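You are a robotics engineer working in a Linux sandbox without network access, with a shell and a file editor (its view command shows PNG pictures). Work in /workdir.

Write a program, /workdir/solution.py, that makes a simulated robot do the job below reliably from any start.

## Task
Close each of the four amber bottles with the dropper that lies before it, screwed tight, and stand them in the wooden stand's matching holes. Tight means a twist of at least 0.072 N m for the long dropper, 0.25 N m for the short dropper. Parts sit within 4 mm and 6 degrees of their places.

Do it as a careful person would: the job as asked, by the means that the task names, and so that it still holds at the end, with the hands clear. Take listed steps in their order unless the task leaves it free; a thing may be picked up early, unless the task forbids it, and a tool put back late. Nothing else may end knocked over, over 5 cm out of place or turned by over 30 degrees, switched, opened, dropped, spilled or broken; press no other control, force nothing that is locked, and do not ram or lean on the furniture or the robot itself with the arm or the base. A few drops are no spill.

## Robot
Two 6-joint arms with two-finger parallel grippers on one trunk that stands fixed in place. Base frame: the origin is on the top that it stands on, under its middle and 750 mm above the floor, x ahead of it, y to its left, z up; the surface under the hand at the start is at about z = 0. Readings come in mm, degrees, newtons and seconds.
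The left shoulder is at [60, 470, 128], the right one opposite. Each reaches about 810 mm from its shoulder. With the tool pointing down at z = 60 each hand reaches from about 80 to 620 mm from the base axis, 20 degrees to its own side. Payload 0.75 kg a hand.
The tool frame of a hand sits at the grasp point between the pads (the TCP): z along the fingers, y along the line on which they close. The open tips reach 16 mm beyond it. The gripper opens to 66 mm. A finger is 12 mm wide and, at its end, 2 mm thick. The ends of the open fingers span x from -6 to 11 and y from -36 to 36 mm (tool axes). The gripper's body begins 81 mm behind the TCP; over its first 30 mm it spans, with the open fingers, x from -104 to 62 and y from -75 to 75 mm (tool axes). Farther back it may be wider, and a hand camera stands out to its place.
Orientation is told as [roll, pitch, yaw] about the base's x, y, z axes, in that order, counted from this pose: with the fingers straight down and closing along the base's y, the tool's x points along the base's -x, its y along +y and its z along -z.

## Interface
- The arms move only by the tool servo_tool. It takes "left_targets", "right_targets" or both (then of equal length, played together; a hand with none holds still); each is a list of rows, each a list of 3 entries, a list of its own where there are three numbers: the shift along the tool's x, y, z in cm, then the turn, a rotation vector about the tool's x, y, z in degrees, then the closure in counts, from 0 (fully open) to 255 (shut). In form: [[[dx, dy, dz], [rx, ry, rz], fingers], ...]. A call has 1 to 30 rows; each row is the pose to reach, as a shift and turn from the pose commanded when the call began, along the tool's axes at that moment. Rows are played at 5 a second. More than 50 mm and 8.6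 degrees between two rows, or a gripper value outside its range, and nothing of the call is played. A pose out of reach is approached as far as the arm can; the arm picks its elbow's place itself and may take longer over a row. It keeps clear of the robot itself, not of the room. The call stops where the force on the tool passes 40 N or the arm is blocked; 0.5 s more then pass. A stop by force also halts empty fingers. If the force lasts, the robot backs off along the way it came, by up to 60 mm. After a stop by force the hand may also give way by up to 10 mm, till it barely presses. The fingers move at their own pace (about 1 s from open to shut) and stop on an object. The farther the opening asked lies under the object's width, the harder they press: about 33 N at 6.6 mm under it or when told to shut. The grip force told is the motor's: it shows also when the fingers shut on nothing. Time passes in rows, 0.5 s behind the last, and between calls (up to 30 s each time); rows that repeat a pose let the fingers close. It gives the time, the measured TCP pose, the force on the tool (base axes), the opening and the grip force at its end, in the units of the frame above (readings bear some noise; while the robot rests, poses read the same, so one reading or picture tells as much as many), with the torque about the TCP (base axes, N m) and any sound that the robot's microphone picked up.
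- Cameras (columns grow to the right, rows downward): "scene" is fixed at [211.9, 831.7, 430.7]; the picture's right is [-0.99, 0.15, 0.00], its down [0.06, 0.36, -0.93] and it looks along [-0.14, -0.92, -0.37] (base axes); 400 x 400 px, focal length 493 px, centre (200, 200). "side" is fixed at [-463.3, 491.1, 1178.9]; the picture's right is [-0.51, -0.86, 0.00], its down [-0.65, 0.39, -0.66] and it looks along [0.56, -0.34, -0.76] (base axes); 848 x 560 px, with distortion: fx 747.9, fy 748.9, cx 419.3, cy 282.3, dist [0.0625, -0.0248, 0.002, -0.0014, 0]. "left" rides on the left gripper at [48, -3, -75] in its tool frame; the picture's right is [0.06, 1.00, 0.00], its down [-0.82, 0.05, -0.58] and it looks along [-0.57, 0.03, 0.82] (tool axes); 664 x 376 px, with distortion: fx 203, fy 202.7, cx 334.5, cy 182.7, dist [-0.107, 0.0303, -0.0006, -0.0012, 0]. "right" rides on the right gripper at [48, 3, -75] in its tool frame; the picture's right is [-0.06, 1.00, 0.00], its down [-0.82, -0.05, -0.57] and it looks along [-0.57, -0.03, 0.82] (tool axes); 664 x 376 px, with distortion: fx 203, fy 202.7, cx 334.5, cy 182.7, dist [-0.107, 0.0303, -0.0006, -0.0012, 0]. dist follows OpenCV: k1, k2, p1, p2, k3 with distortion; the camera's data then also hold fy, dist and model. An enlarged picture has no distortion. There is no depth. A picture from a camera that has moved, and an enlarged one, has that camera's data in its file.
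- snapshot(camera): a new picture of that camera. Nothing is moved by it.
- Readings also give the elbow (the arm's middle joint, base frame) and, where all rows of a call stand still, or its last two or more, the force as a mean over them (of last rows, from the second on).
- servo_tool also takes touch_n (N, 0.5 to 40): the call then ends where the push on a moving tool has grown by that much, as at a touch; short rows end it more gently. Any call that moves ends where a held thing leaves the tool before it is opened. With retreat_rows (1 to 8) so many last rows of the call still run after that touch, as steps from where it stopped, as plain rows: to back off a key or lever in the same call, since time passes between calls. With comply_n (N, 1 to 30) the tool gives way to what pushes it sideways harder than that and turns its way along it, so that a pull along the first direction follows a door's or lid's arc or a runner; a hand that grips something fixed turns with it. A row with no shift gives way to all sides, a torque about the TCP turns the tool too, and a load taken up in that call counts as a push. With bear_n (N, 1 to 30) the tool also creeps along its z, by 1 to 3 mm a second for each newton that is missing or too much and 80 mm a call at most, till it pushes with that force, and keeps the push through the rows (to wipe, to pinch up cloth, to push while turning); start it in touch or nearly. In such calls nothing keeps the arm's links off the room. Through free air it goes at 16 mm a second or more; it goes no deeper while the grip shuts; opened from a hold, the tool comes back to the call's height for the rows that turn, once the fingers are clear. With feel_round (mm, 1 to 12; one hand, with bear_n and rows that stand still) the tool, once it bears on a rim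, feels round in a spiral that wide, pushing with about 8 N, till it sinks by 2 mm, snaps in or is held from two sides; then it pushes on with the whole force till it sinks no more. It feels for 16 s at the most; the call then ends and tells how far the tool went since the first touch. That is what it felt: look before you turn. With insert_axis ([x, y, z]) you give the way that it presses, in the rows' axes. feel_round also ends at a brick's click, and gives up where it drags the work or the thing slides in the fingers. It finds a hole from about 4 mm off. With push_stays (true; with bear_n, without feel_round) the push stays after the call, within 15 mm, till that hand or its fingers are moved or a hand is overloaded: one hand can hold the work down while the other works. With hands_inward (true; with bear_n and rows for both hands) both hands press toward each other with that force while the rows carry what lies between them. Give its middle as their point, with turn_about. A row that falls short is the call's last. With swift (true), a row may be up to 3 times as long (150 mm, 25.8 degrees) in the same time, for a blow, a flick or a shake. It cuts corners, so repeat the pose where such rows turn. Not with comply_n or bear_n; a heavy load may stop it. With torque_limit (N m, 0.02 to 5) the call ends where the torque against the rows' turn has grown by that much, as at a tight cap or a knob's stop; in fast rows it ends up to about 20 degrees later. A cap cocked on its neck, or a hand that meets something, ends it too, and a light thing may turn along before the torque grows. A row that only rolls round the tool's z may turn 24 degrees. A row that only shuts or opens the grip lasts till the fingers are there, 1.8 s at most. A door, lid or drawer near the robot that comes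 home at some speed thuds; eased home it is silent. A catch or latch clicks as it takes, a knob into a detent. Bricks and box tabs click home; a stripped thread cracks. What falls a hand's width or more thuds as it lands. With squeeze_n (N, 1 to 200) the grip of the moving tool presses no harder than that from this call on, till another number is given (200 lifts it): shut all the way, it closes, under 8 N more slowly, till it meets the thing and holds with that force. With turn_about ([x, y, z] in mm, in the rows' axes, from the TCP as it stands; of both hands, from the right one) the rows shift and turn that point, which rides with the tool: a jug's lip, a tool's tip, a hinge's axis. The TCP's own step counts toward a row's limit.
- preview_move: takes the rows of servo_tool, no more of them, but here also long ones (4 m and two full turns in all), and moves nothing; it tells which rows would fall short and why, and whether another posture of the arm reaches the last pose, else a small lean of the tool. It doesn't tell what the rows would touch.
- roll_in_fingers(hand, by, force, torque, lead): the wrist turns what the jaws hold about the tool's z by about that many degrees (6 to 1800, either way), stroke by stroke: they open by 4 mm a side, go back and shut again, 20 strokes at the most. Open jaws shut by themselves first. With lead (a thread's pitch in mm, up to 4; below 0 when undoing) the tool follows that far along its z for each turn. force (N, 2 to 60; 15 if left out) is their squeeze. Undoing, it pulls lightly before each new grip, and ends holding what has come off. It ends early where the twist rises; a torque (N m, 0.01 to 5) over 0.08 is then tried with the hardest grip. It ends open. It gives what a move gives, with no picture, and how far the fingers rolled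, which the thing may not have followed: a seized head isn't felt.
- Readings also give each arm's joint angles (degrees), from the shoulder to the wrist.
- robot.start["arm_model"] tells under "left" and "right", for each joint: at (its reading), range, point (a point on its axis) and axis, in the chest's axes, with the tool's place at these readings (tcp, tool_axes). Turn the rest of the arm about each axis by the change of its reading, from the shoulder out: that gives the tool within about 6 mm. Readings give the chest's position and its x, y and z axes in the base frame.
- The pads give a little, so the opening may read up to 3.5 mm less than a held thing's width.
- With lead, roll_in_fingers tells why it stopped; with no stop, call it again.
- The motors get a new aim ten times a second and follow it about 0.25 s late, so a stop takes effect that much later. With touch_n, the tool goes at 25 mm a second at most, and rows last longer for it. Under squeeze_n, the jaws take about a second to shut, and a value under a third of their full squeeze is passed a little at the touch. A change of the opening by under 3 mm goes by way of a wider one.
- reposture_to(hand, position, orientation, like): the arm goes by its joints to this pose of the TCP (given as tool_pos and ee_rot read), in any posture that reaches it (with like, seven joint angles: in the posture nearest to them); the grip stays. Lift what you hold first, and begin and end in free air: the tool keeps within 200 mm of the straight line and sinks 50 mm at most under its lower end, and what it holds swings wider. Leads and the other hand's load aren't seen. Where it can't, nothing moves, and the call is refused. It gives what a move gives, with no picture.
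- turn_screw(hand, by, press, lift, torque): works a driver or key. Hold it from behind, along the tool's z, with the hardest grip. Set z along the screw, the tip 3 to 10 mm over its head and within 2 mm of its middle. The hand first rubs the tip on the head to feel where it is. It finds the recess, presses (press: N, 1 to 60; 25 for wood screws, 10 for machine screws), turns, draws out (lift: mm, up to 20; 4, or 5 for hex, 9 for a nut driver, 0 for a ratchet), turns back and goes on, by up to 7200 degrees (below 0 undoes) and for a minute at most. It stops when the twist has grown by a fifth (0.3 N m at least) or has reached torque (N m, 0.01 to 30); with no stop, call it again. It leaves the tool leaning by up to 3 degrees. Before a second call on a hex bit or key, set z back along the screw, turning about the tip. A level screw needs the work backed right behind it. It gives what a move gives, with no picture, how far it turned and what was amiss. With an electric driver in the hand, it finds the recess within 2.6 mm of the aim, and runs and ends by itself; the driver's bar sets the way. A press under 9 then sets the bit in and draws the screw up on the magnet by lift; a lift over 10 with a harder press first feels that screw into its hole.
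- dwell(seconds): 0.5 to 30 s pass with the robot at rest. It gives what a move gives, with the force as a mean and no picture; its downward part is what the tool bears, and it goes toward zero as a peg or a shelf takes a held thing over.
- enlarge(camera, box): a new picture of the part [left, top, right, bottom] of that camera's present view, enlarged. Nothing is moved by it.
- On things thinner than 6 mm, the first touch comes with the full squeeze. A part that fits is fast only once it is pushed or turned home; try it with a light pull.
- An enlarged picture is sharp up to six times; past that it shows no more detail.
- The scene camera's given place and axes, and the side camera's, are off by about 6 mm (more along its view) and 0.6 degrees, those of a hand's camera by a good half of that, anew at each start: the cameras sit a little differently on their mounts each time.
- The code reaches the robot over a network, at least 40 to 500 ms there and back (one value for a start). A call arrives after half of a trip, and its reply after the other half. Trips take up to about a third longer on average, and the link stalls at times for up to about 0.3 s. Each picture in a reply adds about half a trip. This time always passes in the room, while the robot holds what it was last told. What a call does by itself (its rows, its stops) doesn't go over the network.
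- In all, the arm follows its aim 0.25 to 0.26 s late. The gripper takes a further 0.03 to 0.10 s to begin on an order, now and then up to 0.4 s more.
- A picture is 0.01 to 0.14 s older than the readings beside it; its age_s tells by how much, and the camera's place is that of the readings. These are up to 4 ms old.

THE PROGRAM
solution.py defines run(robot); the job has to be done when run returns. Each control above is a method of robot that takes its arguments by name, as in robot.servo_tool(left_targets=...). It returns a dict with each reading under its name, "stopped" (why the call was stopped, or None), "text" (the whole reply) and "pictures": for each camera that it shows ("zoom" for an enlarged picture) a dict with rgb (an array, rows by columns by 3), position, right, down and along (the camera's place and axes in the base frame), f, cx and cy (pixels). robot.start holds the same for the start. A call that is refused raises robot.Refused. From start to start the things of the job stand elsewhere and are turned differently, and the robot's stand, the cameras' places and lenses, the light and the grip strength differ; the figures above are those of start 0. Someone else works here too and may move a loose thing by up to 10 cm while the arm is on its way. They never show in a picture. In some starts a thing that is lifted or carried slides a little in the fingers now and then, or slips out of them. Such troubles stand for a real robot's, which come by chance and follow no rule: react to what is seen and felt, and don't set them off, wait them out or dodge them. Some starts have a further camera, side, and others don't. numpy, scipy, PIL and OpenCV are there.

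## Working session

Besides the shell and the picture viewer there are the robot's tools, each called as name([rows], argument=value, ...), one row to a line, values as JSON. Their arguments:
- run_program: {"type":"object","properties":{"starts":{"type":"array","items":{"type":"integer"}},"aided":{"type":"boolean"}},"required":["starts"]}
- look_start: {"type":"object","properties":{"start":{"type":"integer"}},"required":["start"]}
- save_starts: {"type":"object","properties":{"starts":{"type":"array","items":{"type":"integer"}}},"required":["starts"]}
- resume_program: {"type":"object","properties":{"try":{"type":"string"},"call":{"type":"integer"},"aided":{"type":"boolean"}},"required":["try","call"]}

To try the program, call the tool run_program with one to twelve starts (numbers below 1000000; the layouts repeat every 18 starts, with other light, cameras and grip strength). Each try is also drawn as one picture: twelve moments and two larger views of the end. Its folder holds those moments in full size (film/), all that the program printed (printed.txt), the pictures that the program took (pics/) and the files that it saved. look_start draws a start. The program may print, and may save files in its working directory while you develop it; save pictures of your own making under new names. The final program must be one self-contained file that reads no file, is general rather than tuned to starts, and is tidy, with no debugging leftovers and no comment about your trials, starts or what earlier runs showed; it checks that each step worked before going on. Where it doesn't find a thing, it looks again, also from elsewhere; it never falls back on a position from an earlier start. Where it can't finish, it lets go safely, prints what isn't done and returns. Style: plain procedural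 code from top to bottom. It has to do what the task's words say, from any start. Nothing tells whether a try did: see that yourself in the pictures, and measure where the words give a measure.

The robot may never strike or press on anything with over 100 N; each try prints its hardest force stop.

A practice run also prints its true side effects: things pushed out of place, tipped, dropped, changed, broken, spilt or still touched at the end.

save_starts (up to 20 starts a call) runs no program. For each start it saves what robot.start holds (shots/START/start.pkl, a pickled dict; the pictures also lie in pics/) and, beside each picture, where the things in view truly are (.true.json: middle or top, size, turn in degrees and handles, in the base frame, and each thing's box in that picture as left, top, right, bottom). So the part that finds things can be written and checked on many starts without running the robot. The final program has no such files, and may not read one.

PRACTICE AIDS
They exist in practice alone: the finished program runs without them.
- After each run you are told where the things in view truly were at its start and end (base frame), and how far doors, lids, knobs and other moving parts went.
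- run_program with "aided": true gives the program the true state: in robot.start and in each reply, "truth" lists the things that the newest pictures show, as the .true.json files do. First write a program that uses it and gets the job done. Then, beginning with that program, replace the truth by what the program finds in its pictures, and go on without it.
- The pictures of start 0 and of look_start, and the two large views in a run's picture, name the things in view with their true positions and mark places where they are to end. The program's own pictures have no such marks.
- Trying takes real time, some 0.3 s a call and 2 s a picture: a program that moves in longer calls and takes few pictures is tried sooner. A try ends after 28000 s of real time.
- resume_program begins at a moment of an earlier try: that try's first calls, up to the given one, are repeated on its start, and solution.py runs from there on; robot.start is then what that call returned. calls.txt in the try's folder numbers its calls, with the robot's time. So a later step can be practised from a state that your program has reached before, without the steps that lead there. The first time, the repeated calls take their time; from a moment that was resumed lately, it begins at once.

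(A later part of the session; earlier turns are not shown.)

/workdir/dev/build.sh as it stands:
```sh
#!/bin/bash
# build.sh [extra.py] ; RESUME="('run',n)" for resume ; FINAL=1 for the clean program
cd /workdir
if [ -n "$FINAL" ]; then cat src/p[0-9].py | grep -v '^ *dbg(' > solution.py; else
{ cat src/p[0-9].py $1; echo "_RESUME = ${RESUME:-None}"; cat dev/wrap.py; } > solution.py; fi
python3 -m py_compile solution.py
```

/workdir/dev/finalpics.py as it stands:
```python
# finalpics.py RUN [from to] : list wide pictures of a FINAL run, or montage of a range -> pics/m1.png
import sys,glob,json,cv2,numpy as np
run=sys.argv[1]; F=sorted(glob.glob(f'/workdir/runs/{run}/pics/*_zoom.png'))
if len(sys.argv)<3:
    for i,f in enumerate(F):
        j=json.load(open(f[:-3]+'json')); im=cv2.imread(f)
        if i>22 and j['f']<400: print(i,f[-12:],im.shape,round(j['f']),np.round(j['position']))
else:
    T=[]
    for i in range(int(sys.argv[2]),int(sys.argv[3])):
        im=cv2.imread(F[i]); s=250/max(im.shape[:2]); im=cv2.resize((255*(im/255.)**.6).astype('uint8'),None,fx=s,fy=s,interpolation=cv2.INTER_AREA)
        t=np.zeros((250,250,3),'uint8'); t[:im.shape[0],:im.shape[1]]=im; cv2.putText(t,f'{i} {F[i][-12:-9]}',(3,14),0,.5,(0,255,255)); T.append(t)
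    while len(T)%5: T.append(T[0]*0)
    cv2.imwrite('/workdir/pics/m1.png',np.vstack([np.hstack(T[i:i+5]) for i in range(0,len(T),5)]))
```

View /workdir/pics/m2.png

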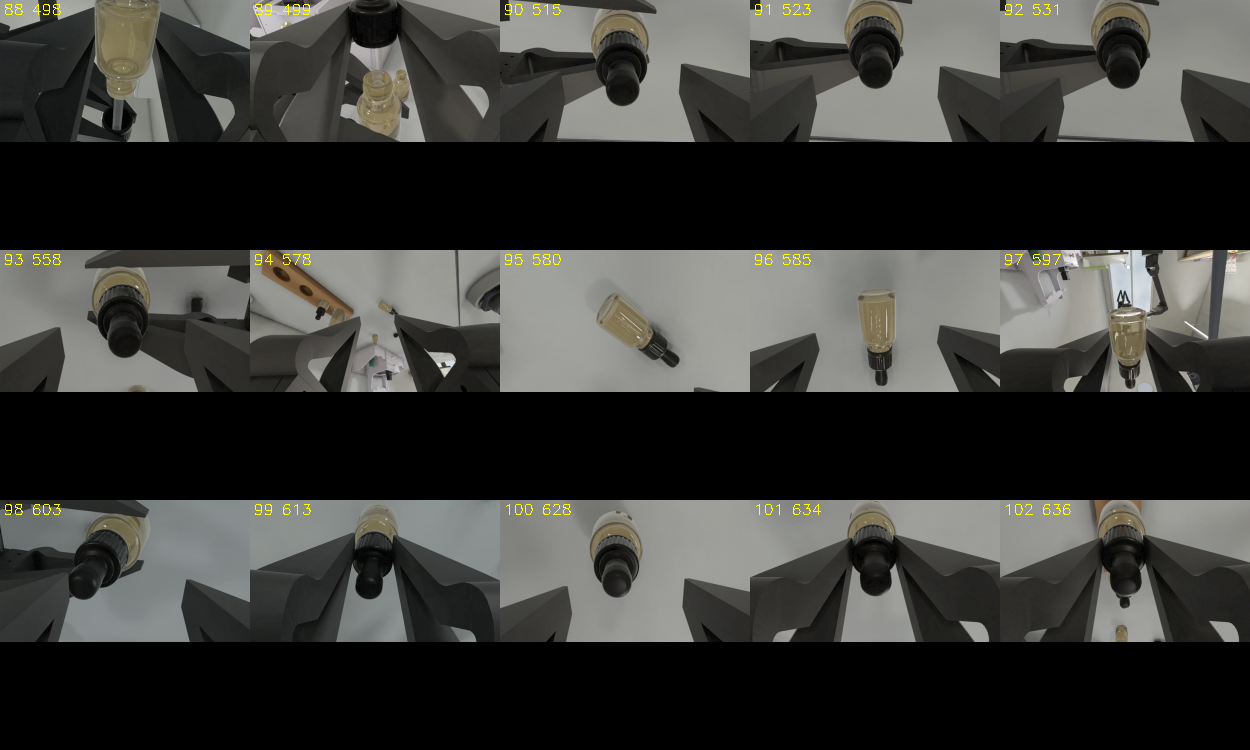

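View /workdir/pics/m1.png

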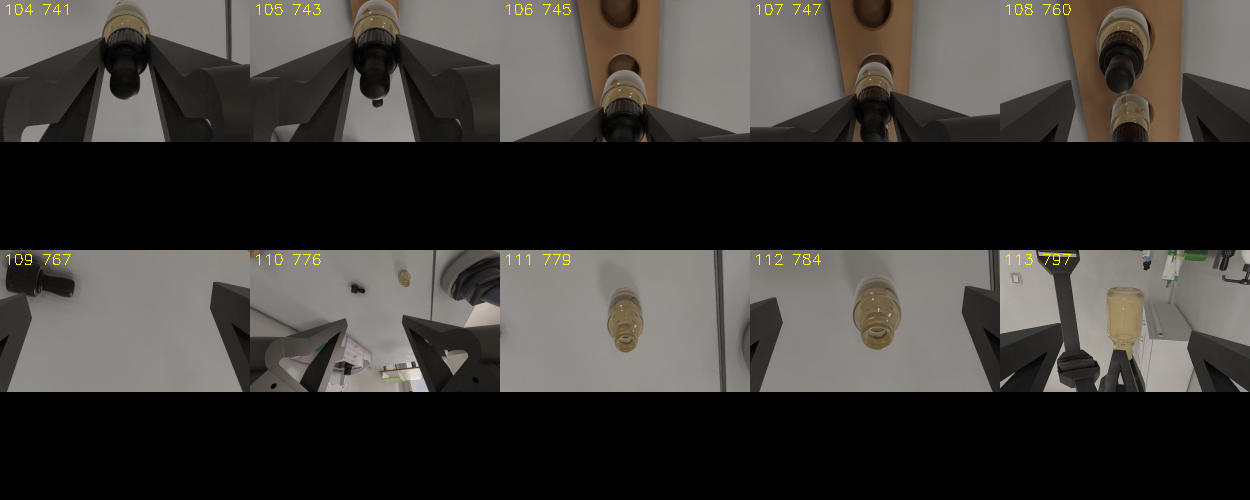

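```bash
cd /workdir && dev/build.sh && cp solution.py dev/sol_019.py
```

```text
(no output)
```

run_program(starts=[211,212,213,214,215,216,217,230,231,232,235,237], aided=true)

```text
start 211: the program ran to its end; ended at 1240 s after 718 calls; force stops 0; side effects: none; picture: runs/019_start211/film.png
truly, at the start (base frame, mm): large dropper bottle middle [185.0, 246.0, 56.0], turned 177.0 degrees; slim dropper bottle middle [352.0, 447.0, 29.0], turned 161.0 degrees; squat dropper bottle middle [304.0, -90.0, 28.0], turned 112.0 degrees; squat dropper bottle middle [412.0, -29.0, 28.0], turned -124.0 degrees; long dropper middle [248.0, 365.0, 8.0], turned -82.0 degrees; short dropper middle [285.0, 256.0, 10.0], turned -156.0 degrees; short dropper middle [197.0, 55.0, 10.0], turned -82.0 degrees; short dropper middle [332.0, 30.0, 10.0], turned -89.0 degrees; perfume cap middle [513.0, 234.0, 159.0], turned -82.0 degrees; perfume bottle middle [513.0, 234.0, 111.0], turned -82.0 degrees; organiser lid middle [543.0, 218.0, 121.0], turned to -0.0 degrees (shut 0.0, open 67.0); organiser top drawer middle [546.0, 219.0, 80.0], slid to 0.0 (shut 0.0, open 140.0); swivel mirror middle [596.0, 219.0, 239.0], turned to 124.1 degrees (shut 0.0, open 180.0); deodorant cap middle [509.0, 58.0, 100.0], turned -94.0 degrees; make-up organiser middle [555.0, 218.0, 129.0], turned -90.0 degrees; organiser bottom drawer middle [545.0, 219.0, 23.0], slid to 0.0 (shut 0.0, open 140.0)
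truly, at the end (base frame, mm): large dropper bottle middle [399.0, -237.0, 62.0], turned 177.0 degrees; slim dropper bottle middle [400.0, -287.0, 35.0], turned 137.0 degrees; squat dropper bottle middle [401.0, -337.0, 34.0], turned 136.0 degrees; squat dropper bottle middle [401.0, -387.0, 34.0], turned -72.0 degrees; long dropper middle [399.0, -237.0, 79.0], turned -50.0 degrees; short dropper middle [400.0, -287.0, 52.0], turned -38.0 degrees; short dropper middle [401.0, -337.0, 52.0], turned 140.0 degrees; short dropper middle [401.0, -387.0, 51.0], turned 136.0 degrees; glass stirring rod middle [265.0, -450.0, 3.0], turned -82.0 degrees; small beaker middle [400.0, -500.0, 34.0], turned -60.0 degrees; wooden bottle stand middle [400.0, -311.0, 12.0], turned -90.0 degrees; perfume cap middle [513.0, 234.0, 159.0], turned -82.0 degrees; oil pump middle [561.0, -470.0, 183.0], slid to -0.0 (shut 0.0, open 15.0); perfume bottle middle [513.0, 234.0, 111.0], turned -82.0 degrees; organiser lid middle [543.0, 218.0, 121.0], turned to -0.0 degrees (shut 0.0, open 67.0); jojoba pump bottle middle [575.0, -470.0, 80.0], turned -90.0 degrees
truly, parts that move: organiser lid turns from 0 (shut) to 67 (open) degrees: -0 at the start, -0 to -0 on the way, -0 at the end; organiser top drawer slides from 0 (shut) to 140 (open) mm: 0 at the start, 0 to 0 on the way, 0 at the end; swivel mirror turns from 0 (shut) to 180 (open) degrees: 124.1 at the start, 124.1 to 124.1 on the way, 124.1 at the end; organiser bottom drawer slides from 0 (shut) to 140 (open) mm: 0 at the start, 0 to 0 on the way, 0 at the end; oil pump slides from 0 (shut) to 15 (open) mm: -0 at the start, -0 to -0 on the way, -0 at the end
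Trouble: the squat bottle is not where it was.

start 212: the program ran to its end; ended at 1657 s after 935 calls; force stops 0; side effects: none; picture: runs/019_start212/film.png
truly, at the start (base frame, mm): large dropper bottle middle [256.0, 440.0, 56.0], turned -116.0 degrees; slim dropper bottle middle [361.0, 2.0, 29.0], turned -122.0 degrees; squat dropper bottle middle [335.0, -59.0, 28.0], turned -51.0 degrees; squat dropper bottle middle [148.0, -60.0, 28.0], turned 157.0 degrees; long dropper middle [229.0, 363.0, 8.0], turned -123.0 degrees; short dropper middle [226.0, 217.0, 10.0], turned -109.0 degrees; short dropper middle [316.0, 121.0, 10.0], turned -106.0 degrees; short dropper middle [255.0, -60.0, 10.0], turned -83.0 degrees; deodorant cap middle [459.0, 58.0, 100.0], turned -94.0 degrees; perfume cap middle [463.0, 234.0, 159.0], turned -82.0 degrees; roll-on deodorant middle [459.0, 58.0, 57.0], turned -94.0 degrees; swivel mirror middle [546.0, 219.0, 239.0], turned to 124.1 degrees (shut 0.0, open 180.0); perfume bottle middle [463.0, 234.0, 111.0], turned -82.0 degrees; organiser lid middle [493.0, 218.0, 121.0], turned to -0.0 degrees (shut 0.0, open 67.0); organiser top drawer middle [496.0, 219.0, 80.0], slid to 0.0 (shut 0.0, open 140.0); make-up organiser middle [504.0, 218.0, 129.0], turned -90.0 degrees
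truly, at the end (base frame, mm): large dropper bottle middle [352.0, -234.0, 62.0], turned -168.0 degrees; slim dropper bottle middle [353.0, -287.0, 35.0], turned -156.0 degrees; squat dropper bottle middle [352.0, -337.0, 34.0], turned -63.0 degrees; squat dropper bottle middle [352.0, -387.0, 34.0], turned 164.0 degrees; long dropper middle [352.0, -234.0, 79.0], turned -51.0 degrees; short dropper middle [353.0, -287.0, 52.0], turned -38.0 degrees; short dropper middle [352.0, -337.0, 51.0], turned -38.0 degrees; short dropper middle [352.0, -387.0, 51.0], turned 135.0 degrees; glass stirring rod middle [215.0, -450.0, 3.0], turned -82.0 degrees; small beaker middle [350.0, -500.0, 34.0], turned -60.0 degrees; oil pump middle [512.0, -470.0, 183.0], slid to -0.0 (shut 0.0, open 15.0); wooden bottle stand middle [352.0, -310.0, 12.0], turned -90.0 degrees; perfume cap middle [463.0, 234.0, 159.0], turned -82.0 degrees; perfume bottle middle [463.0, 234.0, 111.0], turned -82.0 degrees; organiser lid middle [493.0, 218.0, 121.0], turned to -0.0 degrees (shut 0.0, open 67.0); jojoba pump bottle middle [525.0, -470.0, 80.0], turned -90.0 degrees
truly, parts that move: swivel mirror turns from 0 (shut) to 180 (open) degrees: 124.1 at the start, 124.1 to 124.1 on the way, 124.1 at the end; organiser lid turns from 0 (shut) to 67 (open) degrees: -0 at the start, -0 to -0 on the way, -0 at the end; organiser top drawer slides from 0 (shut) to 140 (open) mm: 0 at the start, 0 to 0 on the way, 0 at the end; oil pump slides from 0 (shut) to 15 (open) mm: -0 at the start, -0 to -0 on the way, -0 at the end; organiser bottom drawer slides from 0 (shut) to 140 (open) mm: 0 at the start, 0 to 0 on the way, 0 at the end
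Trouble: the collar does not go over the neck.

start 213: the program ran to its end; ended at 1172 s after 760 calls; force stops 0; side effects: none; picture: runs/019_start213/film.png
truly, at the start (base frame, mm): large dropper bottle middle [222.0, 493.0, 56.0], turned -74.0 degrees; slim dropper bottle middle [148.0, 63.0, 29.0], turned -100.0 degrees; squat dropper bottle middle [252.0, 264.0, 28.0], turned 36.0 degrees; squat dropper bottle middle [288.0, 5.0, 28.0], turned -29.0 degrees; long dropper middle [275.0, 397.0, 8.0], turned -103.0 degrees; short dropper middle [207.0, 172.0, 10.0], turned -85.0 degrees; short dropper middle [353.0, 156.0, 10.0], turned -107.0 degrees; short dropper middle [364.0, -8.0, 10.0], turned -121.0 degrees; oil pump middle [562.0, -470.0, 183.0], slid to -0.0 (shut 0.0, open 15.0); small beaker middle [400.0, -500.0, 34.0], turned -60.0 degrees; jojoba pump bottle middle [575.0, -470.0, 80.0], turned -90.0 degrees; perfume cap middle [513.0, 234.0, 159.0], turned -82.0 degrees; glass stirring rod middle [265.0, -450.0, 3.0], turned -82.0 degrees; wooden bottle stand middle [400.0, -310.0, 12.0], turned -90.0 degrees; small funnel middle [498.0, -603.0, 25.0], turned -50.0 degrees; perfume bottle middle [513.0, 234.0, 111.0], turned -82.0 degrees
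truly, at the end (base frame, mm): large dropper bottle middle [400.0, -234.0, 62.0], turned -137.0 degrees; slim dropper bottle middle [400.0, -286.0, 35.0], turned -78.0 degrees; squat dropper bottle middle [401.0, -336.0, 34.0], turned 27.0 degrees; squat dropper bottle middle [400.0, -387.0, 34.0], turned 0.0 degrees; long dropper middle [400.0, -234.0, 79.0], turned -50.0 degrees; short dropper middle [400.0, -286.0, 52.0], turned -37.0 degrees; short dropper middle [401.0, -336.0, 51.0], turned -54.0 degrees; short dropper middle [400.0, -387.0, 51.0], turned 145.0 degrees; glass stirring rod middle [265.0, -450.0, 3.0], turned -82.0 degrees; small beaker middle [400.0, -500.0, 34.0], turned -60.0 degrees; wooden bottle stand middle [400.0, -310.0, 12.0], turned -90.0 degrees; perfume cap middle [513.0, 234.0, 159.0], turned -82.0 degrees; oil pump middle [562.0, -470.0, 183.0], slid to -0.0 (shut 0.0, open 15.0); perfume bottle middle [513.0, 234.0, 111.0], turned -82.0 degrees; organiser lid middle [543.0, 218.0, 121.0], turned to -0.0 degrees (shut 0.0, open 67.0); jojoba pump bottle middle [575.0, -470.0, 80.0], turned -90.0 degrees
truly, parts that move: oil pump slides from 0 (shut) to 15 (open) mm: -0 at the start, -0 to -0 on the way, -0 at the end; organiser lid turns from 0 (shut) to 67 (open) degrees: -0 at the start, -0 to -0 on the way, -0 at the end; swivel mirror turns from 0 (shut) to 180 (open) degrees: 124.1 at the start, 124.1 to 124.1 on the way, 124.1 at the end; organiser top drawer slides from 0 (shut) to 140 (open) mm: 0 at the start, 0 to 0 on the way, 0 at the end; organiser bottom drawer slides from 0 (shut) to 140 (open) mm: 0 at the start, 0 to 0 on the way, 0 at the end

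start 214: the program ran to its end; ended at 1196 s after 700 calls; force stops 0; side effects: none; picture: runs/019_start214/film.png
truly, at the start (base frame, mm): large dropper bottle middle [198.0, 280.0, 56.0], turned -141.0 degrees; slim dropper bottle middle [297.0, 55.0, 29.0], turned -173.0 degrees; squat dropper bottle middle [303.0, -120.0, 28.0], turned -140.0 degrees; squat dropper bottle middle [110.0, 38.0, 28.0], turned 25.0 degrees; long dropper middle [235.0, 379.0, 8.0], turned -74.0 degrees; short dropper middle [392.0, 241.0, 10.0], turned -128.0 degrees; short dropper middle [198.0, 48.0, 10.0], turned -86.0 degrees; short dropper middle [250.0, -22.0, 10.0], turned -74.0 degrees; deodorant cap middle [509.0, 58.0, 100.0], turned -94.0 degrees; perfume cap middle [513.0, 234.0, 159.0], turned -82.0 degrees; roll-on deodorant middle [509.0, 58.0, 57.0], turned -94.0 degrees; perfume bottle middle [513.0, 234.0, 111.0], turned -82.0 degrees; organiser lid middle [543.0, 218.0, 121.0], turned to -0.0 degrees (shut 0.0, open 67.0); swivel mirror middle [596.0, 219.0, 239.0], turned to 124.1 degrees (shut 0.0, open 180.0); wooden bottle stand middle [400.0, -310.0, 12.0], turned -90.0 degrees; organiser top drawer middle [546.0, 219.0, 80.0], slid to 0.0 (shut 0.0, open 140.0)
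truly, at the end (base frame, mm): large dropper bottle middle [401.0, -235.0, 62.0], turned -157.0 degrees; slim dropper bottle middle [401.0, -288.0, 35.0], turned -179.0 degrees; squat dropper bottle middle [402.0, -388.0, 34.0], turned -99.0 degrees; squat dropper bottle middle [400.0, -338.0, 34.0], turned 43.0 degrees; long dropper middle [401.0, -235.0, 79.0], turned -63.0 degrees; short dropper middle [401.0, -288.0, 52.0], turned -48.0 degrees; short dropper middle [400.0, -338.0, 51.0], turned 135.0 degrees; short dropper middle [402.0, -388.0, 51.0], turned 137.0 degrees; glass stirring rod middle [265.0, -450.0, 3.0], turned -82.0 degrees; small beaker middle [400.0, -500.0, 34.0], turned -60.0 degrees; wooden bottle stand middle [401.0, -310.0, 12.0], turned -90.0 degrees; perfume cap middle [513.0, 234.0, 159.0], turned -82.0 degrees; oil pump middle [561.0, -470.0, 183.0], slid to -0.0 (shut 0.0, open 15.0); perfume bottle middle [513.0, 234.0, 111.0], turned -82.0 degrees; organiser lid middle [543.0, 218.0, 121.0], turned to -0.0 degrees (shut 0.0, open 67.0); kitchen scale middle [315.0, -690.0, 9.0], turned -90.0 degrees
truly, parts that move: organiser lid turns from 0 (shut) to 67 (open) degrees: -0 at the start, -0 to -0 on the way, -0 at the end; swivel mirror turns from 0 (shut) to 180 (open) degrees: 124.1 at the start, 124.1 to 124.1 on the way, 124.1 at the end; organiser top drawer slides from 0 (shut) to 140 (open) mm: 0 at the start, 0 to 0 on the way, 0 at the end; oil pump slides from 0 (shut) to 15 (open) mm: -0 at the start, -0 to -0 on the way, -0 at the end; organiser bottom drawer slides from 0 (shut) to 140 (open) mm: 0 at the start, 0 to 0 on the way, 0 at the end
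Trouble: the squat bottle is not where it was.

start 215: the program ran to its end; ended at 1167 s after 745 calls; force stops 0; side effects: none; picture: runs/019_start215/film.png
truly, at the start (base frame, mm): large dropper bottle middle [421.0, 425.0, 56.0], turned -7.0 degrees; slim dropper bottle middle [207.0, 220.0, 29.0], turned -132.0 degrees; squat dropper bottle middle [88.0, -46.0, 28.0], turned 63.0 degrees; squat dropper bottle middle [311.0, -41.0, 28.0], turned -4.0 degrees; long dropper middle [298.0, 366.0, 8.0], turned -112.0 degrees; short dropper middle [307.0, 201.0, 10.0], turned -132.0 degrees; short dropper middle [161.0, 55.0, 10.0], turned -82.0 degrees; short dropper middle [262.0, 36.0, 10.0], turned -134.0 degrees; deodorant cap middle [459.0, 8.0, 100.0], turned -94.0 degrees; roll-on deodorant middle [459.0, 8.0, 57.0], turned -94.0 degrees; perfume cap middle [463.0, 184.0, 159.0], turned -82.0 degrees; swivel mirror middle [546.0, 169.0, 239.0], turned to 124.1 degrees (shut 0.0, open 180.0); perfume bottle middle [463.0, 184.0, 111.0], turned -82.0 degrees; organiser lid middle [493.0, 168.0, 121.0], turned to -0.0 degrees (shut 0.0, open 67.0); organiser top drawer middle [496.0, 169.0, 80.0], slid to 0.0 (shut 0.0, open 140.0); make-up organiser middle [505.0, 168.0, 129.0], turned -90.0 degrees
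truly, at the end (base frame, mm): large dropper bottle middle [354.0, -283.0, 62.0], turned -50.0 degrees; slim dropper bottle middle [354.0, -335.0, 35.0], turned -130.0 degrees; squat dropper bottle middle [354.0, -384.0, 34.0], turned 41.0 degrees; squat dropper bottle middle [354.0, -435.0, 34.0], turned 25.0 degrees; long dropper middle [354.0, -283.0, 79.0], turned -53.0 degrees; short dropper middle [354.0, -335.0, 52.0], turned -34.0 degrees; short dropper middle [354.0, -384.0, 51.0], turned 138.0 degrees; short dropper middle [354.0, -435.0, 51.0], turned 137.0 degrees; wooden bottle stand middle [353.0, -358.0, 12.0], turned -90.0 degrees; glass stirring rod middle [215.0, -500.0, 3.0], turned -82.0 degrees; small beaker middle [350.0, -550.0, 34.0], turned -60.0 degrees; oil pump middle [511.0, -520.0, 183.0], slid to -0.0 (shut 0.0, open 15.0); perfume cap middle [463.0, 184.0, 159.0], turned -82.0 degrees; perfume bottle middle [463.0, 184.0, 111.0], turned -82.0 degrees; jojoba pump bottle middle [525.0, -520.0, 80.0], turned -90.0 degrees; organiser lid middle [493.0, 168.0, 121.0], turned to -0.0 degrees (shut 0.0, open 67.0)
truly, parts that move: swivel mirror turns from 0 (shut) to 180 (open) degrees: 124.1 at the start, 124.1 to 124.1 on the way, 124.1 at the end; organiser lid turns from 0 (shut) to 67 (open) degrees: -0 at the start, -0 to -0 on the way, -0 at the end; organiser top drawer slides from 0 (shut) to 140 (open) mm: 0 at the start, 0 to 0 on the way, 0 at the end; oil pump slides from 0 (shut) to 15 (open) mm: -0 at the start, -0 to -0 on the way, -0 at the end; organiser bottom drawer slides from 0 (shut) to 140 (open) mm: 0 at the start, 0 to 0 on the way, 0 at the end
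Trouble: the right hand lost the large bottle.

start 216: the program ran to its end; ended at 1148 s after 701 calls; force stops 0; side effects: none; picture: runs/019_start216/film.png
truly, at the start (base frame, mm): large dropper bottle middle [65.0, 204.0, 56.0], turned -177.0 degrees; slim dropper bottle middle [284.0, 280.0, 29.0], turned -142.0 degrees; squat dropper bottle middle [217.0, 357.0, 28.0], turned -135.0 degrees; squat dropper bottle middle [132.0, 9.0, 28.0], turned 111.0 degrees; long dropper middle [172.0, 251.0, 8.0], turned -80.0 degrees; short dropper middle [193.0, 118.0, 10.0], turned -137.0 degrees; short dropper middle [294.0, 105.0, 10.0], turned -108.0 degrees; short dropper middle [183.0, -111.0, 10.0], turned -111.0 degrees; deodorant cap middle [459.0, 8.0, 100.0], turned -94.0 degrees; roll-on deodorant middle [459.0, 8.0, 57.0], turned -94.0 degrees; perfume cap middle [463.0, 184.0, 159.0], turned -82.0 degrees; perfume bottle middle [463.0, 184.0, 111.0], turned -82.0 degrees; organiser lid middle [493.0, 168.0, 121.0], turned to -0.0 degrees (shut 0.0, open 67.0); swivel mirror middle [546.0, 169.0, 239.0], turned to 124.1 degrees (shut 0.0, open 180.0); organiser top drawer middle [496.0, 169.0, 80.0], slid to 0.0 (shut 0.0, open 140.0); make-up organiser middle [505.0, 168.0, 129.0], turned -90.0 degrees
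truly, at the end (base frame, mm): large dropper bottle middle [351.0, -286.0, 62.0], turned -130.0 degrees; slim dropper bottle middle [351.0, -337.0, 35.0], turned -39.0 degrees; squat dropper bottle middle [351.0, -387.0, 34.0], turned -143.0 degrees; squat dropper bottle middle [350.0, -438.0, 34.0], turned 114.0 degrees; long dropper middle [351.0, -286.0, 79.0], turned -37.0 degrees; short dropper middle [351.0, -337.0, 52.0], turned -26.0 degrees; short dropper middle [351.0, -387.0, 52.0], turned -24.0 degrees; short dropper middle [350.0, -438.0, 51.0], turned 131.0 degrees; wooden bottle stand middle [350.0, -360.0, 12.0], turned -90.0 degrees; glass stirring rod middle [215.0, -500.0, 3.0], turned -82.0 degrees; small beaker middle [350.0, -550.0, 34.0], turned -60.0 degrees; oil pump middle [511.0, -520.0, 183.0], slid to -0.0 (shut 0.0, open 15.0); perfume cap middle [463.0, 184.0, 159.0], turned -82.0 degrees; perfume bottle middle [463.0, 184.0, 111.0], turned -82.0 degrees; jojoba pump bottle middle [525.0, -520.0, 80.0], turned -90.0 degrees; organiser lid middle [493.0, 168.0, 121.0], turned to -0.0 degrees (shut 0.0, open 67.0)
truly, parts that move: organiser lid turns from 0 (shut) to 67 (open) degrees: -0 at the start, -0 to -0 on the way, -0 at the end; swivel mirror turns from 0 (shut) to 180 (open) degrees: 124.1 at the start, 124.1 to 124.1 on the way, 124.1 at the end; organiser top drawer slides from 0 (shut) to 140 (open) mm: 0 at the start, 0 to 0 on the way, 0 at the end; oil pump slides from 0 (shut) to 15 (open) mm: -0 at the start, -0 to -0 on the way, -0 at the end; organiser bottom drawer slides from 0 (shut) to 140 (open) mm: 0 at the start, 0 to 0 on the way, 0 at the end

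start 217: the program ran to its end; ended at 1180 s after 749 calls; force stops 0; side effects: none; picture: runs/019_start217/film.png
truly, at the start (base frame, mm): large dropper bottle middle [98.0, 310.0, 56.0], turned -158.0 degrees; slim dropper bottle middle [266.0, 245.0, 29.0], turned 87.0 degrees; squat dropper bottle middle [406.0, 10.0, 28.0], turned 168.0 degrees; squat dropper bottle middle [245.0, -72.0, 28.0], turned 147.0 degrees; long dropper middle [220.0, 323.0, 8.0], turned -116.0 degrees; short dropper middle [380.0, 272.0, 10.0], turned -136.0 degrees; short dropper middle [362.0, 186.0, 10.0], turned -106.0 degrees; short dropper middle [284.0, -4.0, 10.0], turned -106.0 degrees; deodorant cap middle [509.0, 108.0, 100.0], turned -94.0 degrees; perfume cap middle [513.0, 284.0, 159.0], turned -82.0 degrees; roll-on deodorant middle [509.0, 108.0, 57.0], turned -94.0 degrees; swivel mirror middle [596.0, 269.0, 239.0], turned to 124.1 degrees (shut 0.0, open 180.0); perfume bottle middle [513.0, 284.0, 111.0], turned -82.0 degrees; organiser lid middle [543.0, 268.0, 121.0], turned to -0.0 degrees (shut 0.0, open 67.0); wooden bottle stand middle [400.0, -260.0, 12.0], turned -90.0 degrees; organiser top drawer middle [546.0, 269.0, 80.0], slid to 0.0 (shut 0.0, open 140.0)
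truly, at the end (base frame, mm): large dropper bottle middle [403.0, -184.0, 62.0], turned -152.0 degrees; slim dropper bottle middle [402.0, -235.0, 35.0], turned 64.0 degrees; squat dropper bottle middle [402.0, -285.0, 34.0], turned 135.0 degrees; squat dropper bottle middle [401.0, -337.0, 34.0], turned 170.0 degrees; long dropper middle [403.0, -184.0, 79.0], turned -62.0 degrees; short dropper middle [402.0, -235.0, 52.0], turned -64.0 degrees; short dropper middle [402.0, -285.0, 52.0], turned -55.0 degrees; short dropper middle [401.0, -337.0, 51.0], turned 135.0 degrees; glass stirring rod middle [265.0, -400.0, 3.0], turned -82.0 degrees; small beaker middle [400.0, -450.0, 34.0], turned -60.0 degrees; perfume cap middle [513.0, 284.0, 159.0], turned -82.0 degrees; oil pump middle [561.0, -420.0, 183.0], slid to -0.0 (shut 0.0, open 15.0); wooden bottle stand middle [402.0, -259.0, 12.0], turned -90.0 degrees; perfume bottle middle [513.0, 284.0, 111.0], turned -82.0 degrees; organiser lid middle [543.0, 268.0, 121.0], turned to -0.0 degrees (shut 0.0, open 67.0); kitchen scale middle [315.0, -640.0, 9.0], turned -90.0 degrees
truly, parts that move: swivel mirror turns from 0 (shut) to 180 (open) degrees: 124.1 at the start, 124.1 to 124.1 on the way, 124.1 at the end; organiser lid turns from 0 (shut) to 67 (open) degrees: -0 at the start, -0 to -0 on the way, -0 at the end; organiser top drawer slides from 0 (shut) to 140 (open) mm: 0 at the start, 0 to 0 on the way, 0 at the end; oil pump slides from 0 (shut) to 15 (open) mm: -0 at the start, -0 to -0 on the way, -0 at the end; kitchen scale tare button slides from 0 (shut) to 2 (open) mm: -0 at the start, -0 to -0 on the way, -0 at the end; organiser bottom drawer slides from 0 (shut) to 140 (open) mm: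 0 at the start, 0 to 0 on the way, 0 at the end

start 230: the program ran to its end; ended at 1569 s after 832 calls; force stops 0; side effects: none; picture: runs/019_start230/film.png
truly, at the start (base frame, mm): large dropper bottle middle [256.0, 440.0, 56.0], turned -116.0 degrees; slim dropper bottle middle [361.0, 2.0, 29.0], turned -122.0 degrees; squat dropper bottle middle [335.0, -59.0, 28.0], turned -51.0 degrees; squat dropper bottle middle [148.0, -60.0, 28.0], turned 157.0 degrees; long dropper middle [229.0, 363.0, 8.0], turned -123.0 degrees; short dropper middle [226.0, 217.0, 10.0], turned -109.0 degrees; short dropper middle [316.0, 121.0, 10.0], turned -106.0 degrees; short dropper middle [255.0, -60.0, 10.0], turned -83.0 degrees; perfume cap middle [463.0, 234.0, 159.0], turned -82.0 degrees; perfume bottle middle [463.0, 234.0, 111.0], turned -82.0 degrees; deodorant cap middle [459.0, 58.0, 100.0], turned -94.0 degrees; swivel mirror middle [546.0, 219.0, 239.0], turned to 124.1 degrees (shut 0.0, open 180.0); organiser lid middle [493.0, 218.0, 121.0], turned to -0.0 degrees (shut 0.0, open 67.0); roll-on deodorant middle [459.0, 58.0, 57.0], turned -94.0 degrees; organiser top drawer middle [496.0, 219.0, 80.0], slid to 0.0 (shut 0.0, open 140.0); make-up organiser middle [505.0, 218.0, 129.0], turned -90.0 degrees
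truly, at the end (base frame, mm): large dropper bottle middle [351.0, -235.0, 62.0], turned -168.0 degrees; slim dropper bottle middle [352.0, -287.0, 35.0], turned -154.0 degrees; squat dropper bottle middle [352.0, -337.0, 34.0], turned -64.0 degrees; squat dropper bottle middle [352.0, -387.0, 34.0], turned 170.0 degrees; long dropper middle [351.0, -235.0, 79.0], turned -54.0 degrees; short dropper middle [352.0, -287.0, 52.0], turned -33.0 degrees; short dropper middle [352.0, -337.0, 52.0], turned -49.0 degrees; short dropper middle [352.0, -387.0, 51.0], turned 136.0 degrees; glass stirring rod middle [215.0, -450.0, 3.0], turned -82.0 degrees; small beaker middle [350.0, -500.0, 34.0], turned -60.0 degrees; oil pump middle [511.0, -470.0, 183.0], slid to -0.0 (shut 0.0, open 15.0); wooden bottle stand middle [351.0, -310.0, 12.0], turned -90.0 degrees; perfume cap middle [463.0, 234.0, 159.0], turned -82.0 degrees; perfume bottle middle [463.0, 234.0, 111.0], turned -82.0 degrees; organiser lid middle [493.0, 218.0, 121.0], turned to -0.0 degrees (shut 0.0, open 67.0); jojoba pump bottle middle [525.0, -470.0, 80.0], turned -90.0 degrees
truly, parts that move: swivel mirror turns from 0 (shut) to 180 (open) degrees: 124.1 at the start, 124.1 to 124.1 on the way, 124.1 at the end; organiser lid turns from 0 (shut) to 67 (open) degrees: -0 at the start, -0 to -0 on the way, -0 at the end; organiser top drawer slides from 0 (shut) to 140 (open) mm: 0 at the start, 0 to 0 on the way, 0 at the end; oil pump slides from 0 (shut) to 15 (open) mm: -0 at the start, -0 to -0 on the way, -0 at the end; organiser bottom drawer slides from 0 (shut) to 140 (open) mm: 0 at the start, 0 to 0 on the way, 0 at the end
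Trouble: the collar does not go over the neck.

start 231: the program ran to its end; ended at 1466 s after 746 calls; force stops 0; side effects: none; picture: runs/019_start231/film.png
truly, at the start (base frame, mm): large dropper bottle middle [222.0, 493.0, 56.0], turned -74.0 degrees; slim dropper bottle middle [148.0, 63.0, 29.0], turned -100.0 degrees; squat dropper bottle middle [252.0, 264.0, 28.0], turned 36.0 degrees; squat dropper bottle middle [288.0, 5.0, 28.0], turned -29.0 degrees; long dropper middle [275.0, 397.0, 8.0], turned -103.0 degrees; short dropper middle [207.0, 172.0, 10.0], turned -85.0 degrees; short dropper middle [353.0, 156.0, 10.0], turned -107.0 degrees; short dropper middle [364.0, -8.0, 10.0], turned -121.0 degrees; oil pump middle [562.0, -470.0, 183.0], slid to -0.0 (shut 0.0, open 15.0); small beaker middle [400.0, -500.0, 34.0], turned -60.0 degrees; jojoba pump bottle middle [575.0, -470.0, 80.0], turned -90.0 degrees; glass stirring rod middle [265.0, -450.0, 3.0], turned -82.0 degrees; wooden bottle stand middle [400.0, -310.0, 12.0], turned -90.0 degrees; small funnel middle [498.0, -603.0, 25.0], turned -50.0 degrees; large beaker middle [590.0, -635.0, 48.0], turned 110.0 degrees; kitchen scale middle [315.0, -690.0, 9.0], turned -90.0 degrees
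truly, at the end (base frame, mm): large dropper bottle middle [405.0, -234.0, 62.0], turned -138.0 degrees; slim dropper bottle middle [404.0, -285.0, 35.0], turned -80.0 degrees; squat dropper bottle middle [404.0, -335.0, 34.0], turned 27.0 degrees; squat dropper bottle middle [404.0, -386.0, 34.0], turned 0.0 degrees; long dropper middle [405.0, -234.0, 79.0], turned -53.0 degrees; short dropper middle [404.0, -285.0, 52.0], turned -37.0 degrees; short dropper middle [404.0, -335.0, 52.0], turned -49.0 degrees; short dropper middle [404.0, -386.0, 51.0], turned 142.0 degrees; glass stirring rod middle [265.0, -450.0, 3.0], turned -82.0 degrees; small beaker middle [400.0, -500.0, 34.0], turned -60.0 degrees; wooden bottle stand middle [404.0, -308.0, 12.0], turned -90.0 degrees; perfume cap middle [513.0, 234.0, 159.0], turned -82.0 degrees; oil pump middle [562.0, -470.0, 183.0], slid to -0.0 (shut 0.0, open 15.0); perfume bottle middle [513.0, 234.0, 111.0], turned -82.0 degrees; organiser lid middle [543.0, 218.0, 121.0], turned to -0.0 degrees (shut 0.0, open 67.0); jojoba pump bottle middle [575.0, -470.0, 80.0], turned -90.0 degrees
truly, parts that move: oil pump slides from 0 (shut) to 15 (open) mm: -0 at the start, -0 to -0 on the way, -0 at the end; organiser lid turns from 0 (shut) to 67 (open) degrees: -0 at the start, -0 to -0 on the way, -0 at the end; swivel mirror turns from 0 (shut) to 180 (open) degrees: 124.1 at the start, 124.1 to 124.1 on the way, 124.1 at the end; organiser top drawer slides from 0 (shut) to 140 (open) mm: 0 at the start, 0 to 0 on the way, 0 at the end; organiser bottom drawer slides from 0 (shut) to 140 (open) mm: 0 at the start, 0 to 0 on the way, 0 at the end

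start 232: the program ran to its end; ended at 1303 s after 702 calls; force stops 0; side effects: none; picture: runs/019_start232/film.png
truly, at the start (base frame, mm): large dropper bottle middle [198.0, 280.0, 56.0], turned -141.0 degrees; slim dropper bottle middle [297.0, 55.0, 29.0], turned -173.0 degrees; squat dropper bottle middle [303.0, -120.0, 28.0], turned -140.0 degrees; squat dropper bottle middle [110.0, 38.0, 28.0], turned 25.0 degrees; long dropper middle [235.0, 379.0, 8.0], turned -74.0 degrees; short dropper middle [392.0, 241.0, 10.0], turned -128.0 degrees; short dropper middle [198.0, 48.0, 10.0], turned -86.0 degrees; short dropper middle [250.0, -22.0, 10.0], turned -74.0 degrees; perfume cap middle [513.0, 234.0, 159.0], turned -82.0 degrees; perfume bottle middle [513.0, 234.0, 111.0], turned -82.0 degrees; organiser lid middle [543.0, 218.0, 121.0], turned to -0.0 degrees (shut 0.0, open 67.0); swivel mirror middle [596.0, 219.0, 239.0], turned to 124.1 degrees (shut 0.0, open 180.0); organiser top drawer middle [546.0, 219.0, 80.0], slid to 0.0 (shut 0.0, open 140.0); deodorant cap middle [509.0, 58.0, 100.0], turned -94.0 degrees; make-up organiser middle [555.0, 218.0, 129.0], turned -90.0 degrees; roll-on deodorant middle [509.0, 58.0, 57.0], turned -94.0 degrees
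truly, at the end (base frame, mm): large dropper bottle middle [401.0, -234.0, 62.0], turned -158.0 degrees; slim dropper bottle middle [400.0, -288.0, 35.0], turned 178.0 degrees; squat dropper bottle middle [401.0, -387.0, 34.0], turned -107.0 degrees; squat dropper bottle middle [400.0, -338.0, 34.0], turned 44.0 degrees; long dropper middle [401.0, -234.0, 79.0], turned -63.0 degrees; short dropper middle [400.0, -288.0, 52.0], turned -60.0 degrees; short dropper middle [400.0, -338.0, 52.0], turned 143.0 degrees; short dropper middle [401.0, -387.0, 51.0], turned 134.0 degrees; glass stirring rod middle [265.0, -450.0, 3.0], turned -82.0 degrees; small beaker middle [400.0, -500.0, 34.0], turned -60.0 degrees; wooden bottle stand middle [400.0, -310.0, 12.0], turned -90.0 degrees; perfume cap middle [513.0, 234.0, 159.0], turned -82.0 degrees; oil pump middle [561.0, -470.0, 183.0], slid to -0.0 (shut 0.0, open 15.0); perfume bottle middle [513.0, 234.0, 111.0], turned -82.0 degrees; organiser lid middle [543.0, 218.0, 121.0], turned to -0.0 degrees (shut 0.0, open 67.0); kitchen scale middle [315.0, -690.0, 9.0], turned -90.0 degrees
truly, parts that move: organiser lid turns from 0 (shut) to 67 (open) degrees: -0 at the start, -0 to -0 on the way, -0 at the end; swivel mirror turns from 0 (shut) to 180 (open) degrees: 124.1 at the start, 124.1 to 124.1 on the way, 124.1 at the end; organiser top drawer slides from 0 (shut) to 140 (open) mm: 0 at the start, 0 to 0 on the way, 0 at the end; oil pump slides from 0 (shut) to 15 (open) mm: -0 at the start, -0 to -0 on the way, -0 at the end; organiser bottom drawer slides from 0 (shut) to 140 (open) mm: 0 at the start, 0 to 0 on the way, 0 at the end

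start 235: the program ran to its end; ended at 1358 s after 809 calls; force stops 0; side effects: none; picture: runs/019_start235/film.png
truly, at the start (base frame, mm): large dropper bottle middle [98.0, 310.0, 56.0], turned -158.0 degrees; slim dropper bottle middle [266.0, 245.0, 29.0], turned 87.0 degrees; squat dropper bottle middle [406.0, 10.0, 28.0], turned 168.0 degrees; squat dropper bottle middle [245.0, -72.0, 28.0], turned 147.0 degrees; long dropper middle [220.0, 323.0, 8.0], turned -116.0 degrees; short dropper middle [380.0, 272.0, 10.0], turned -136.0 degrees; short dropper middle [362.0, 186.0, 10.0], turned -106.0 degrees; short dropper middle [284.0, -4.0, 10.0], turned -105.0 degrees; deodorant cap middle [509.0, 108.0, 100.0], turned -94.0 degrees; roll-on deodorant middle [509.0, 108.0, 57.0], turned -94.0 degrees; perfume cap middle [513.0, 284.0, 159.0], turned -82.0 degrees; perfume bottle middle [513.0, 284.0, 111.0], turned -82.0 degrees; swivel mirror middle [596.0, 269.0, 239.0], turned to 124.1 degrees (shut 0.0, open 180.0); organiser lid middle [543.0, 268.0, 121.0], turned to -0.0 degrees (shut 0.0, open 67.0); wooden bottle stand middle [400.0, -260.0, 12.0], turned -90.0 degrees; organiser top drawer middle [546.0, 269.0, 80.0], slid to 0.0 (shut 0.0, open 140.0)
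truly, at the end (base frame, mm): large dropper bottle middle [401.0, -184.0, 62.0], turned -152.0 degrees; slim dropper bottle middle [401.0, -236.0, 35.0], turned 65.0 degrees; squat dropper bottle middle [401.0, -286.0, 34.0], turned 138.0 degrees; squat dropper bottle middle [402.0, -336.0, 34.0], turned 170.0 degrees; long dropper middle [401.0, -184.0, 79.0], turned -64.0 degrees; short dropper middle [401.0, -236.0, 52.0], turned -55.0 degrees; short dropper middle [401.0, -286.0, 51.0], turned -65.0 degrees; short dropper middle [402.0, -336.0, 51.0], turned 132.0 degrees; glass stirring rod middle [265.0, -400.0, 3.0], turned -82.0 degrees; small beaker middle [400.0, -450.0, 34.0], turned -60.0 degrees; perfume cap middle [513.0, 284.0, 159.0], turned -82.0 degrees; oil pump middle [562.0, -420.0, 183.0], slid to -0.0 (shut 0.0, open 15.0); wooden bottle stand middle [401.0, -260.0, 12.0], turned -90.0 degrees; perfume bottle middle [513.0, 284.0, 111.0], turned -82.0 degrees; organiser lid middle [543.0, 268.0, 121.0], turned to -0.0 degrees (shut 0.0, open 67.0); kitchen scale middle [315.0, -640.0, 9.0], turned -90.0 degrees
truly, parts that move: swivel mirror turns from 0 (shut) to 180 (open) degrees: 124.1 at the start, 124.1 to 124.1 on the way, 124.1 at the end; organiser lid turns from 0 (shut) to 67 (open) degrees: -0 at the start, -0 to -0 on the way, -0 at the end; organiser top drawer slides from 0 (shut) to 140 (open) mm: 0 at the start, 0 to 0 on the way, 0 at the end; oil pump slides from 0 (shut) to 15 (open) mm: -0 at the start, -0 to -0 on the way, -0 at the end; kitchen scale tare button slides from 0 (shut) to 2 (open) mm: -0 at the start, -0 to -0 on the way, -0 at the end; organiser bottom drawer slides from 0 (shut) to 140 (open) mm: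 0 at the start, 0 to 0 on the way, 0 at the end

start 237: the program ran to its end; ended at 1299 s after 788 calls; force stops 0; side effects: none; picture: runs/019_start237/film.png
truly, at the start (base frame, mm): large dropper bottle middle [279.0, 344.0, 56.0], turned 165.0 degrees; slim dropper bottle middle [272.0, 188.0, 29.0], turned 80.0 degrees; squat dropper bottle middle [272.0, 111.0, 28.0], turned 48.0 degrees; squat dropper bottle middle [228.0, -56.0, 28.0], turned -111.0 degrees; long dropper middle [221.0, 271.0, 8.0], turned -101.0 degrees; short dropper middle [366.0, 243.0, 10.0], turned -104.0 degrees; short dropper middle [235.0, 110.0, 10.0], turned -115.0 degrees; short dropper middle [284.0, -100.0, 10.0], turned -130.0 degrees; perfume cap middle [513.0, 184.0, 159.0], turned -82.0 degrees; deodorant cap middle [509.0, 8.0, 100.0], turned -94.0 degrees; perfume bottle middle [513.0, 184.0, 111.0], turned -82.0 degrees; organiser lid middle [543.0, 168.0, 121.0], turned to -0.0 degrees (shut 0.0, open 67.0); roll-on deodorant middle [509.0, 8.0, 57.0], turned -94.0 degrees; swivel mirror middle [596.0, 169.0, 239.0], turned to 124.1 degrees (shut 0.0, open 180.0); organiser top drawer middle [546.0, 169.0, 80.0], slid to 0.0 (shut 0.0, open 140.0); make-up organiser middle [555.0, 168.0, 129.0], turned -90.0 degrees
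truly, at the end (base frame, mm): large dropper bottle middle [402.0, -284.0, 62.0], turned 132.0 degrees; slim dropper bottle middle [403.0, -336.0, 35.0], turned 64.0 degrees; squat dropper bottle middle [403.0, -386.0, 34.0], turned 47.0 degrees; squat dropper bottle middle [403.0, -437.0, 34.0], turned -91.0 degrees; long dropper middle [402.0, -284.0, 79.0], turned -57.0 degrees; short dropper middle [403.0, -336.0, 52.0], turned -46.0 degrees; short dropper middle [403.0, -386.0, 52.0], turned -53.0 degrees; short dropper middle [403.0, -437.0, 51.0], turned 132.0 degrees; glass stirring rod middle [265.0, -500.0, 3.0], turned -82.0 degrees; wooden bottle stand middle [402.0, -360.0, 12.0], turned -90.0 degrees; small beaker middle [400.0, -550.0, 34.0], turned -60.0 degrees; oil pump middle [561.0, -520.0, 183.0], slid to -0.0 (shut 0.0, open 15.0); perfume cap middle [513.0, 184.0, 159.0], turned -82.0 degrees; perfume bottle middle [513.0, 184.0, 111.0], turned -82.0 degrees; jojoba pump bottle middle [575.0, -520.0, 80.0], turned -90.0 degrees; organiser lid middle [543.0, 168.0, 121.0], turned to -0.0 degrees (shut 0.0, open 67.0)
truly, parts that move: organiser lid turns from 0 (shut) to 67 (open) degrees: -0 at the start, -0 to -0 on the way, -0 at the end; swivel mirror turns from 0 (shut) to 180 (open) degrees: 124.1 at the start, 124.1 to 124.1 on the way, 124.1 at the end; organiser top drawer slides from 0 (shut) to 140 (open) mm: 0 at the start, 0 to 0 on the way, 0 at the end; organiser bottom drawer slides from 0 (shut) to 140 (open) mm: 0 at the start, 0 to 0 on the way, 0 at the end; oil pump slides from 0 (shut) to 15 (open) mm: -0 at the start, -0 to -0 on the way, -0 at the end
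```

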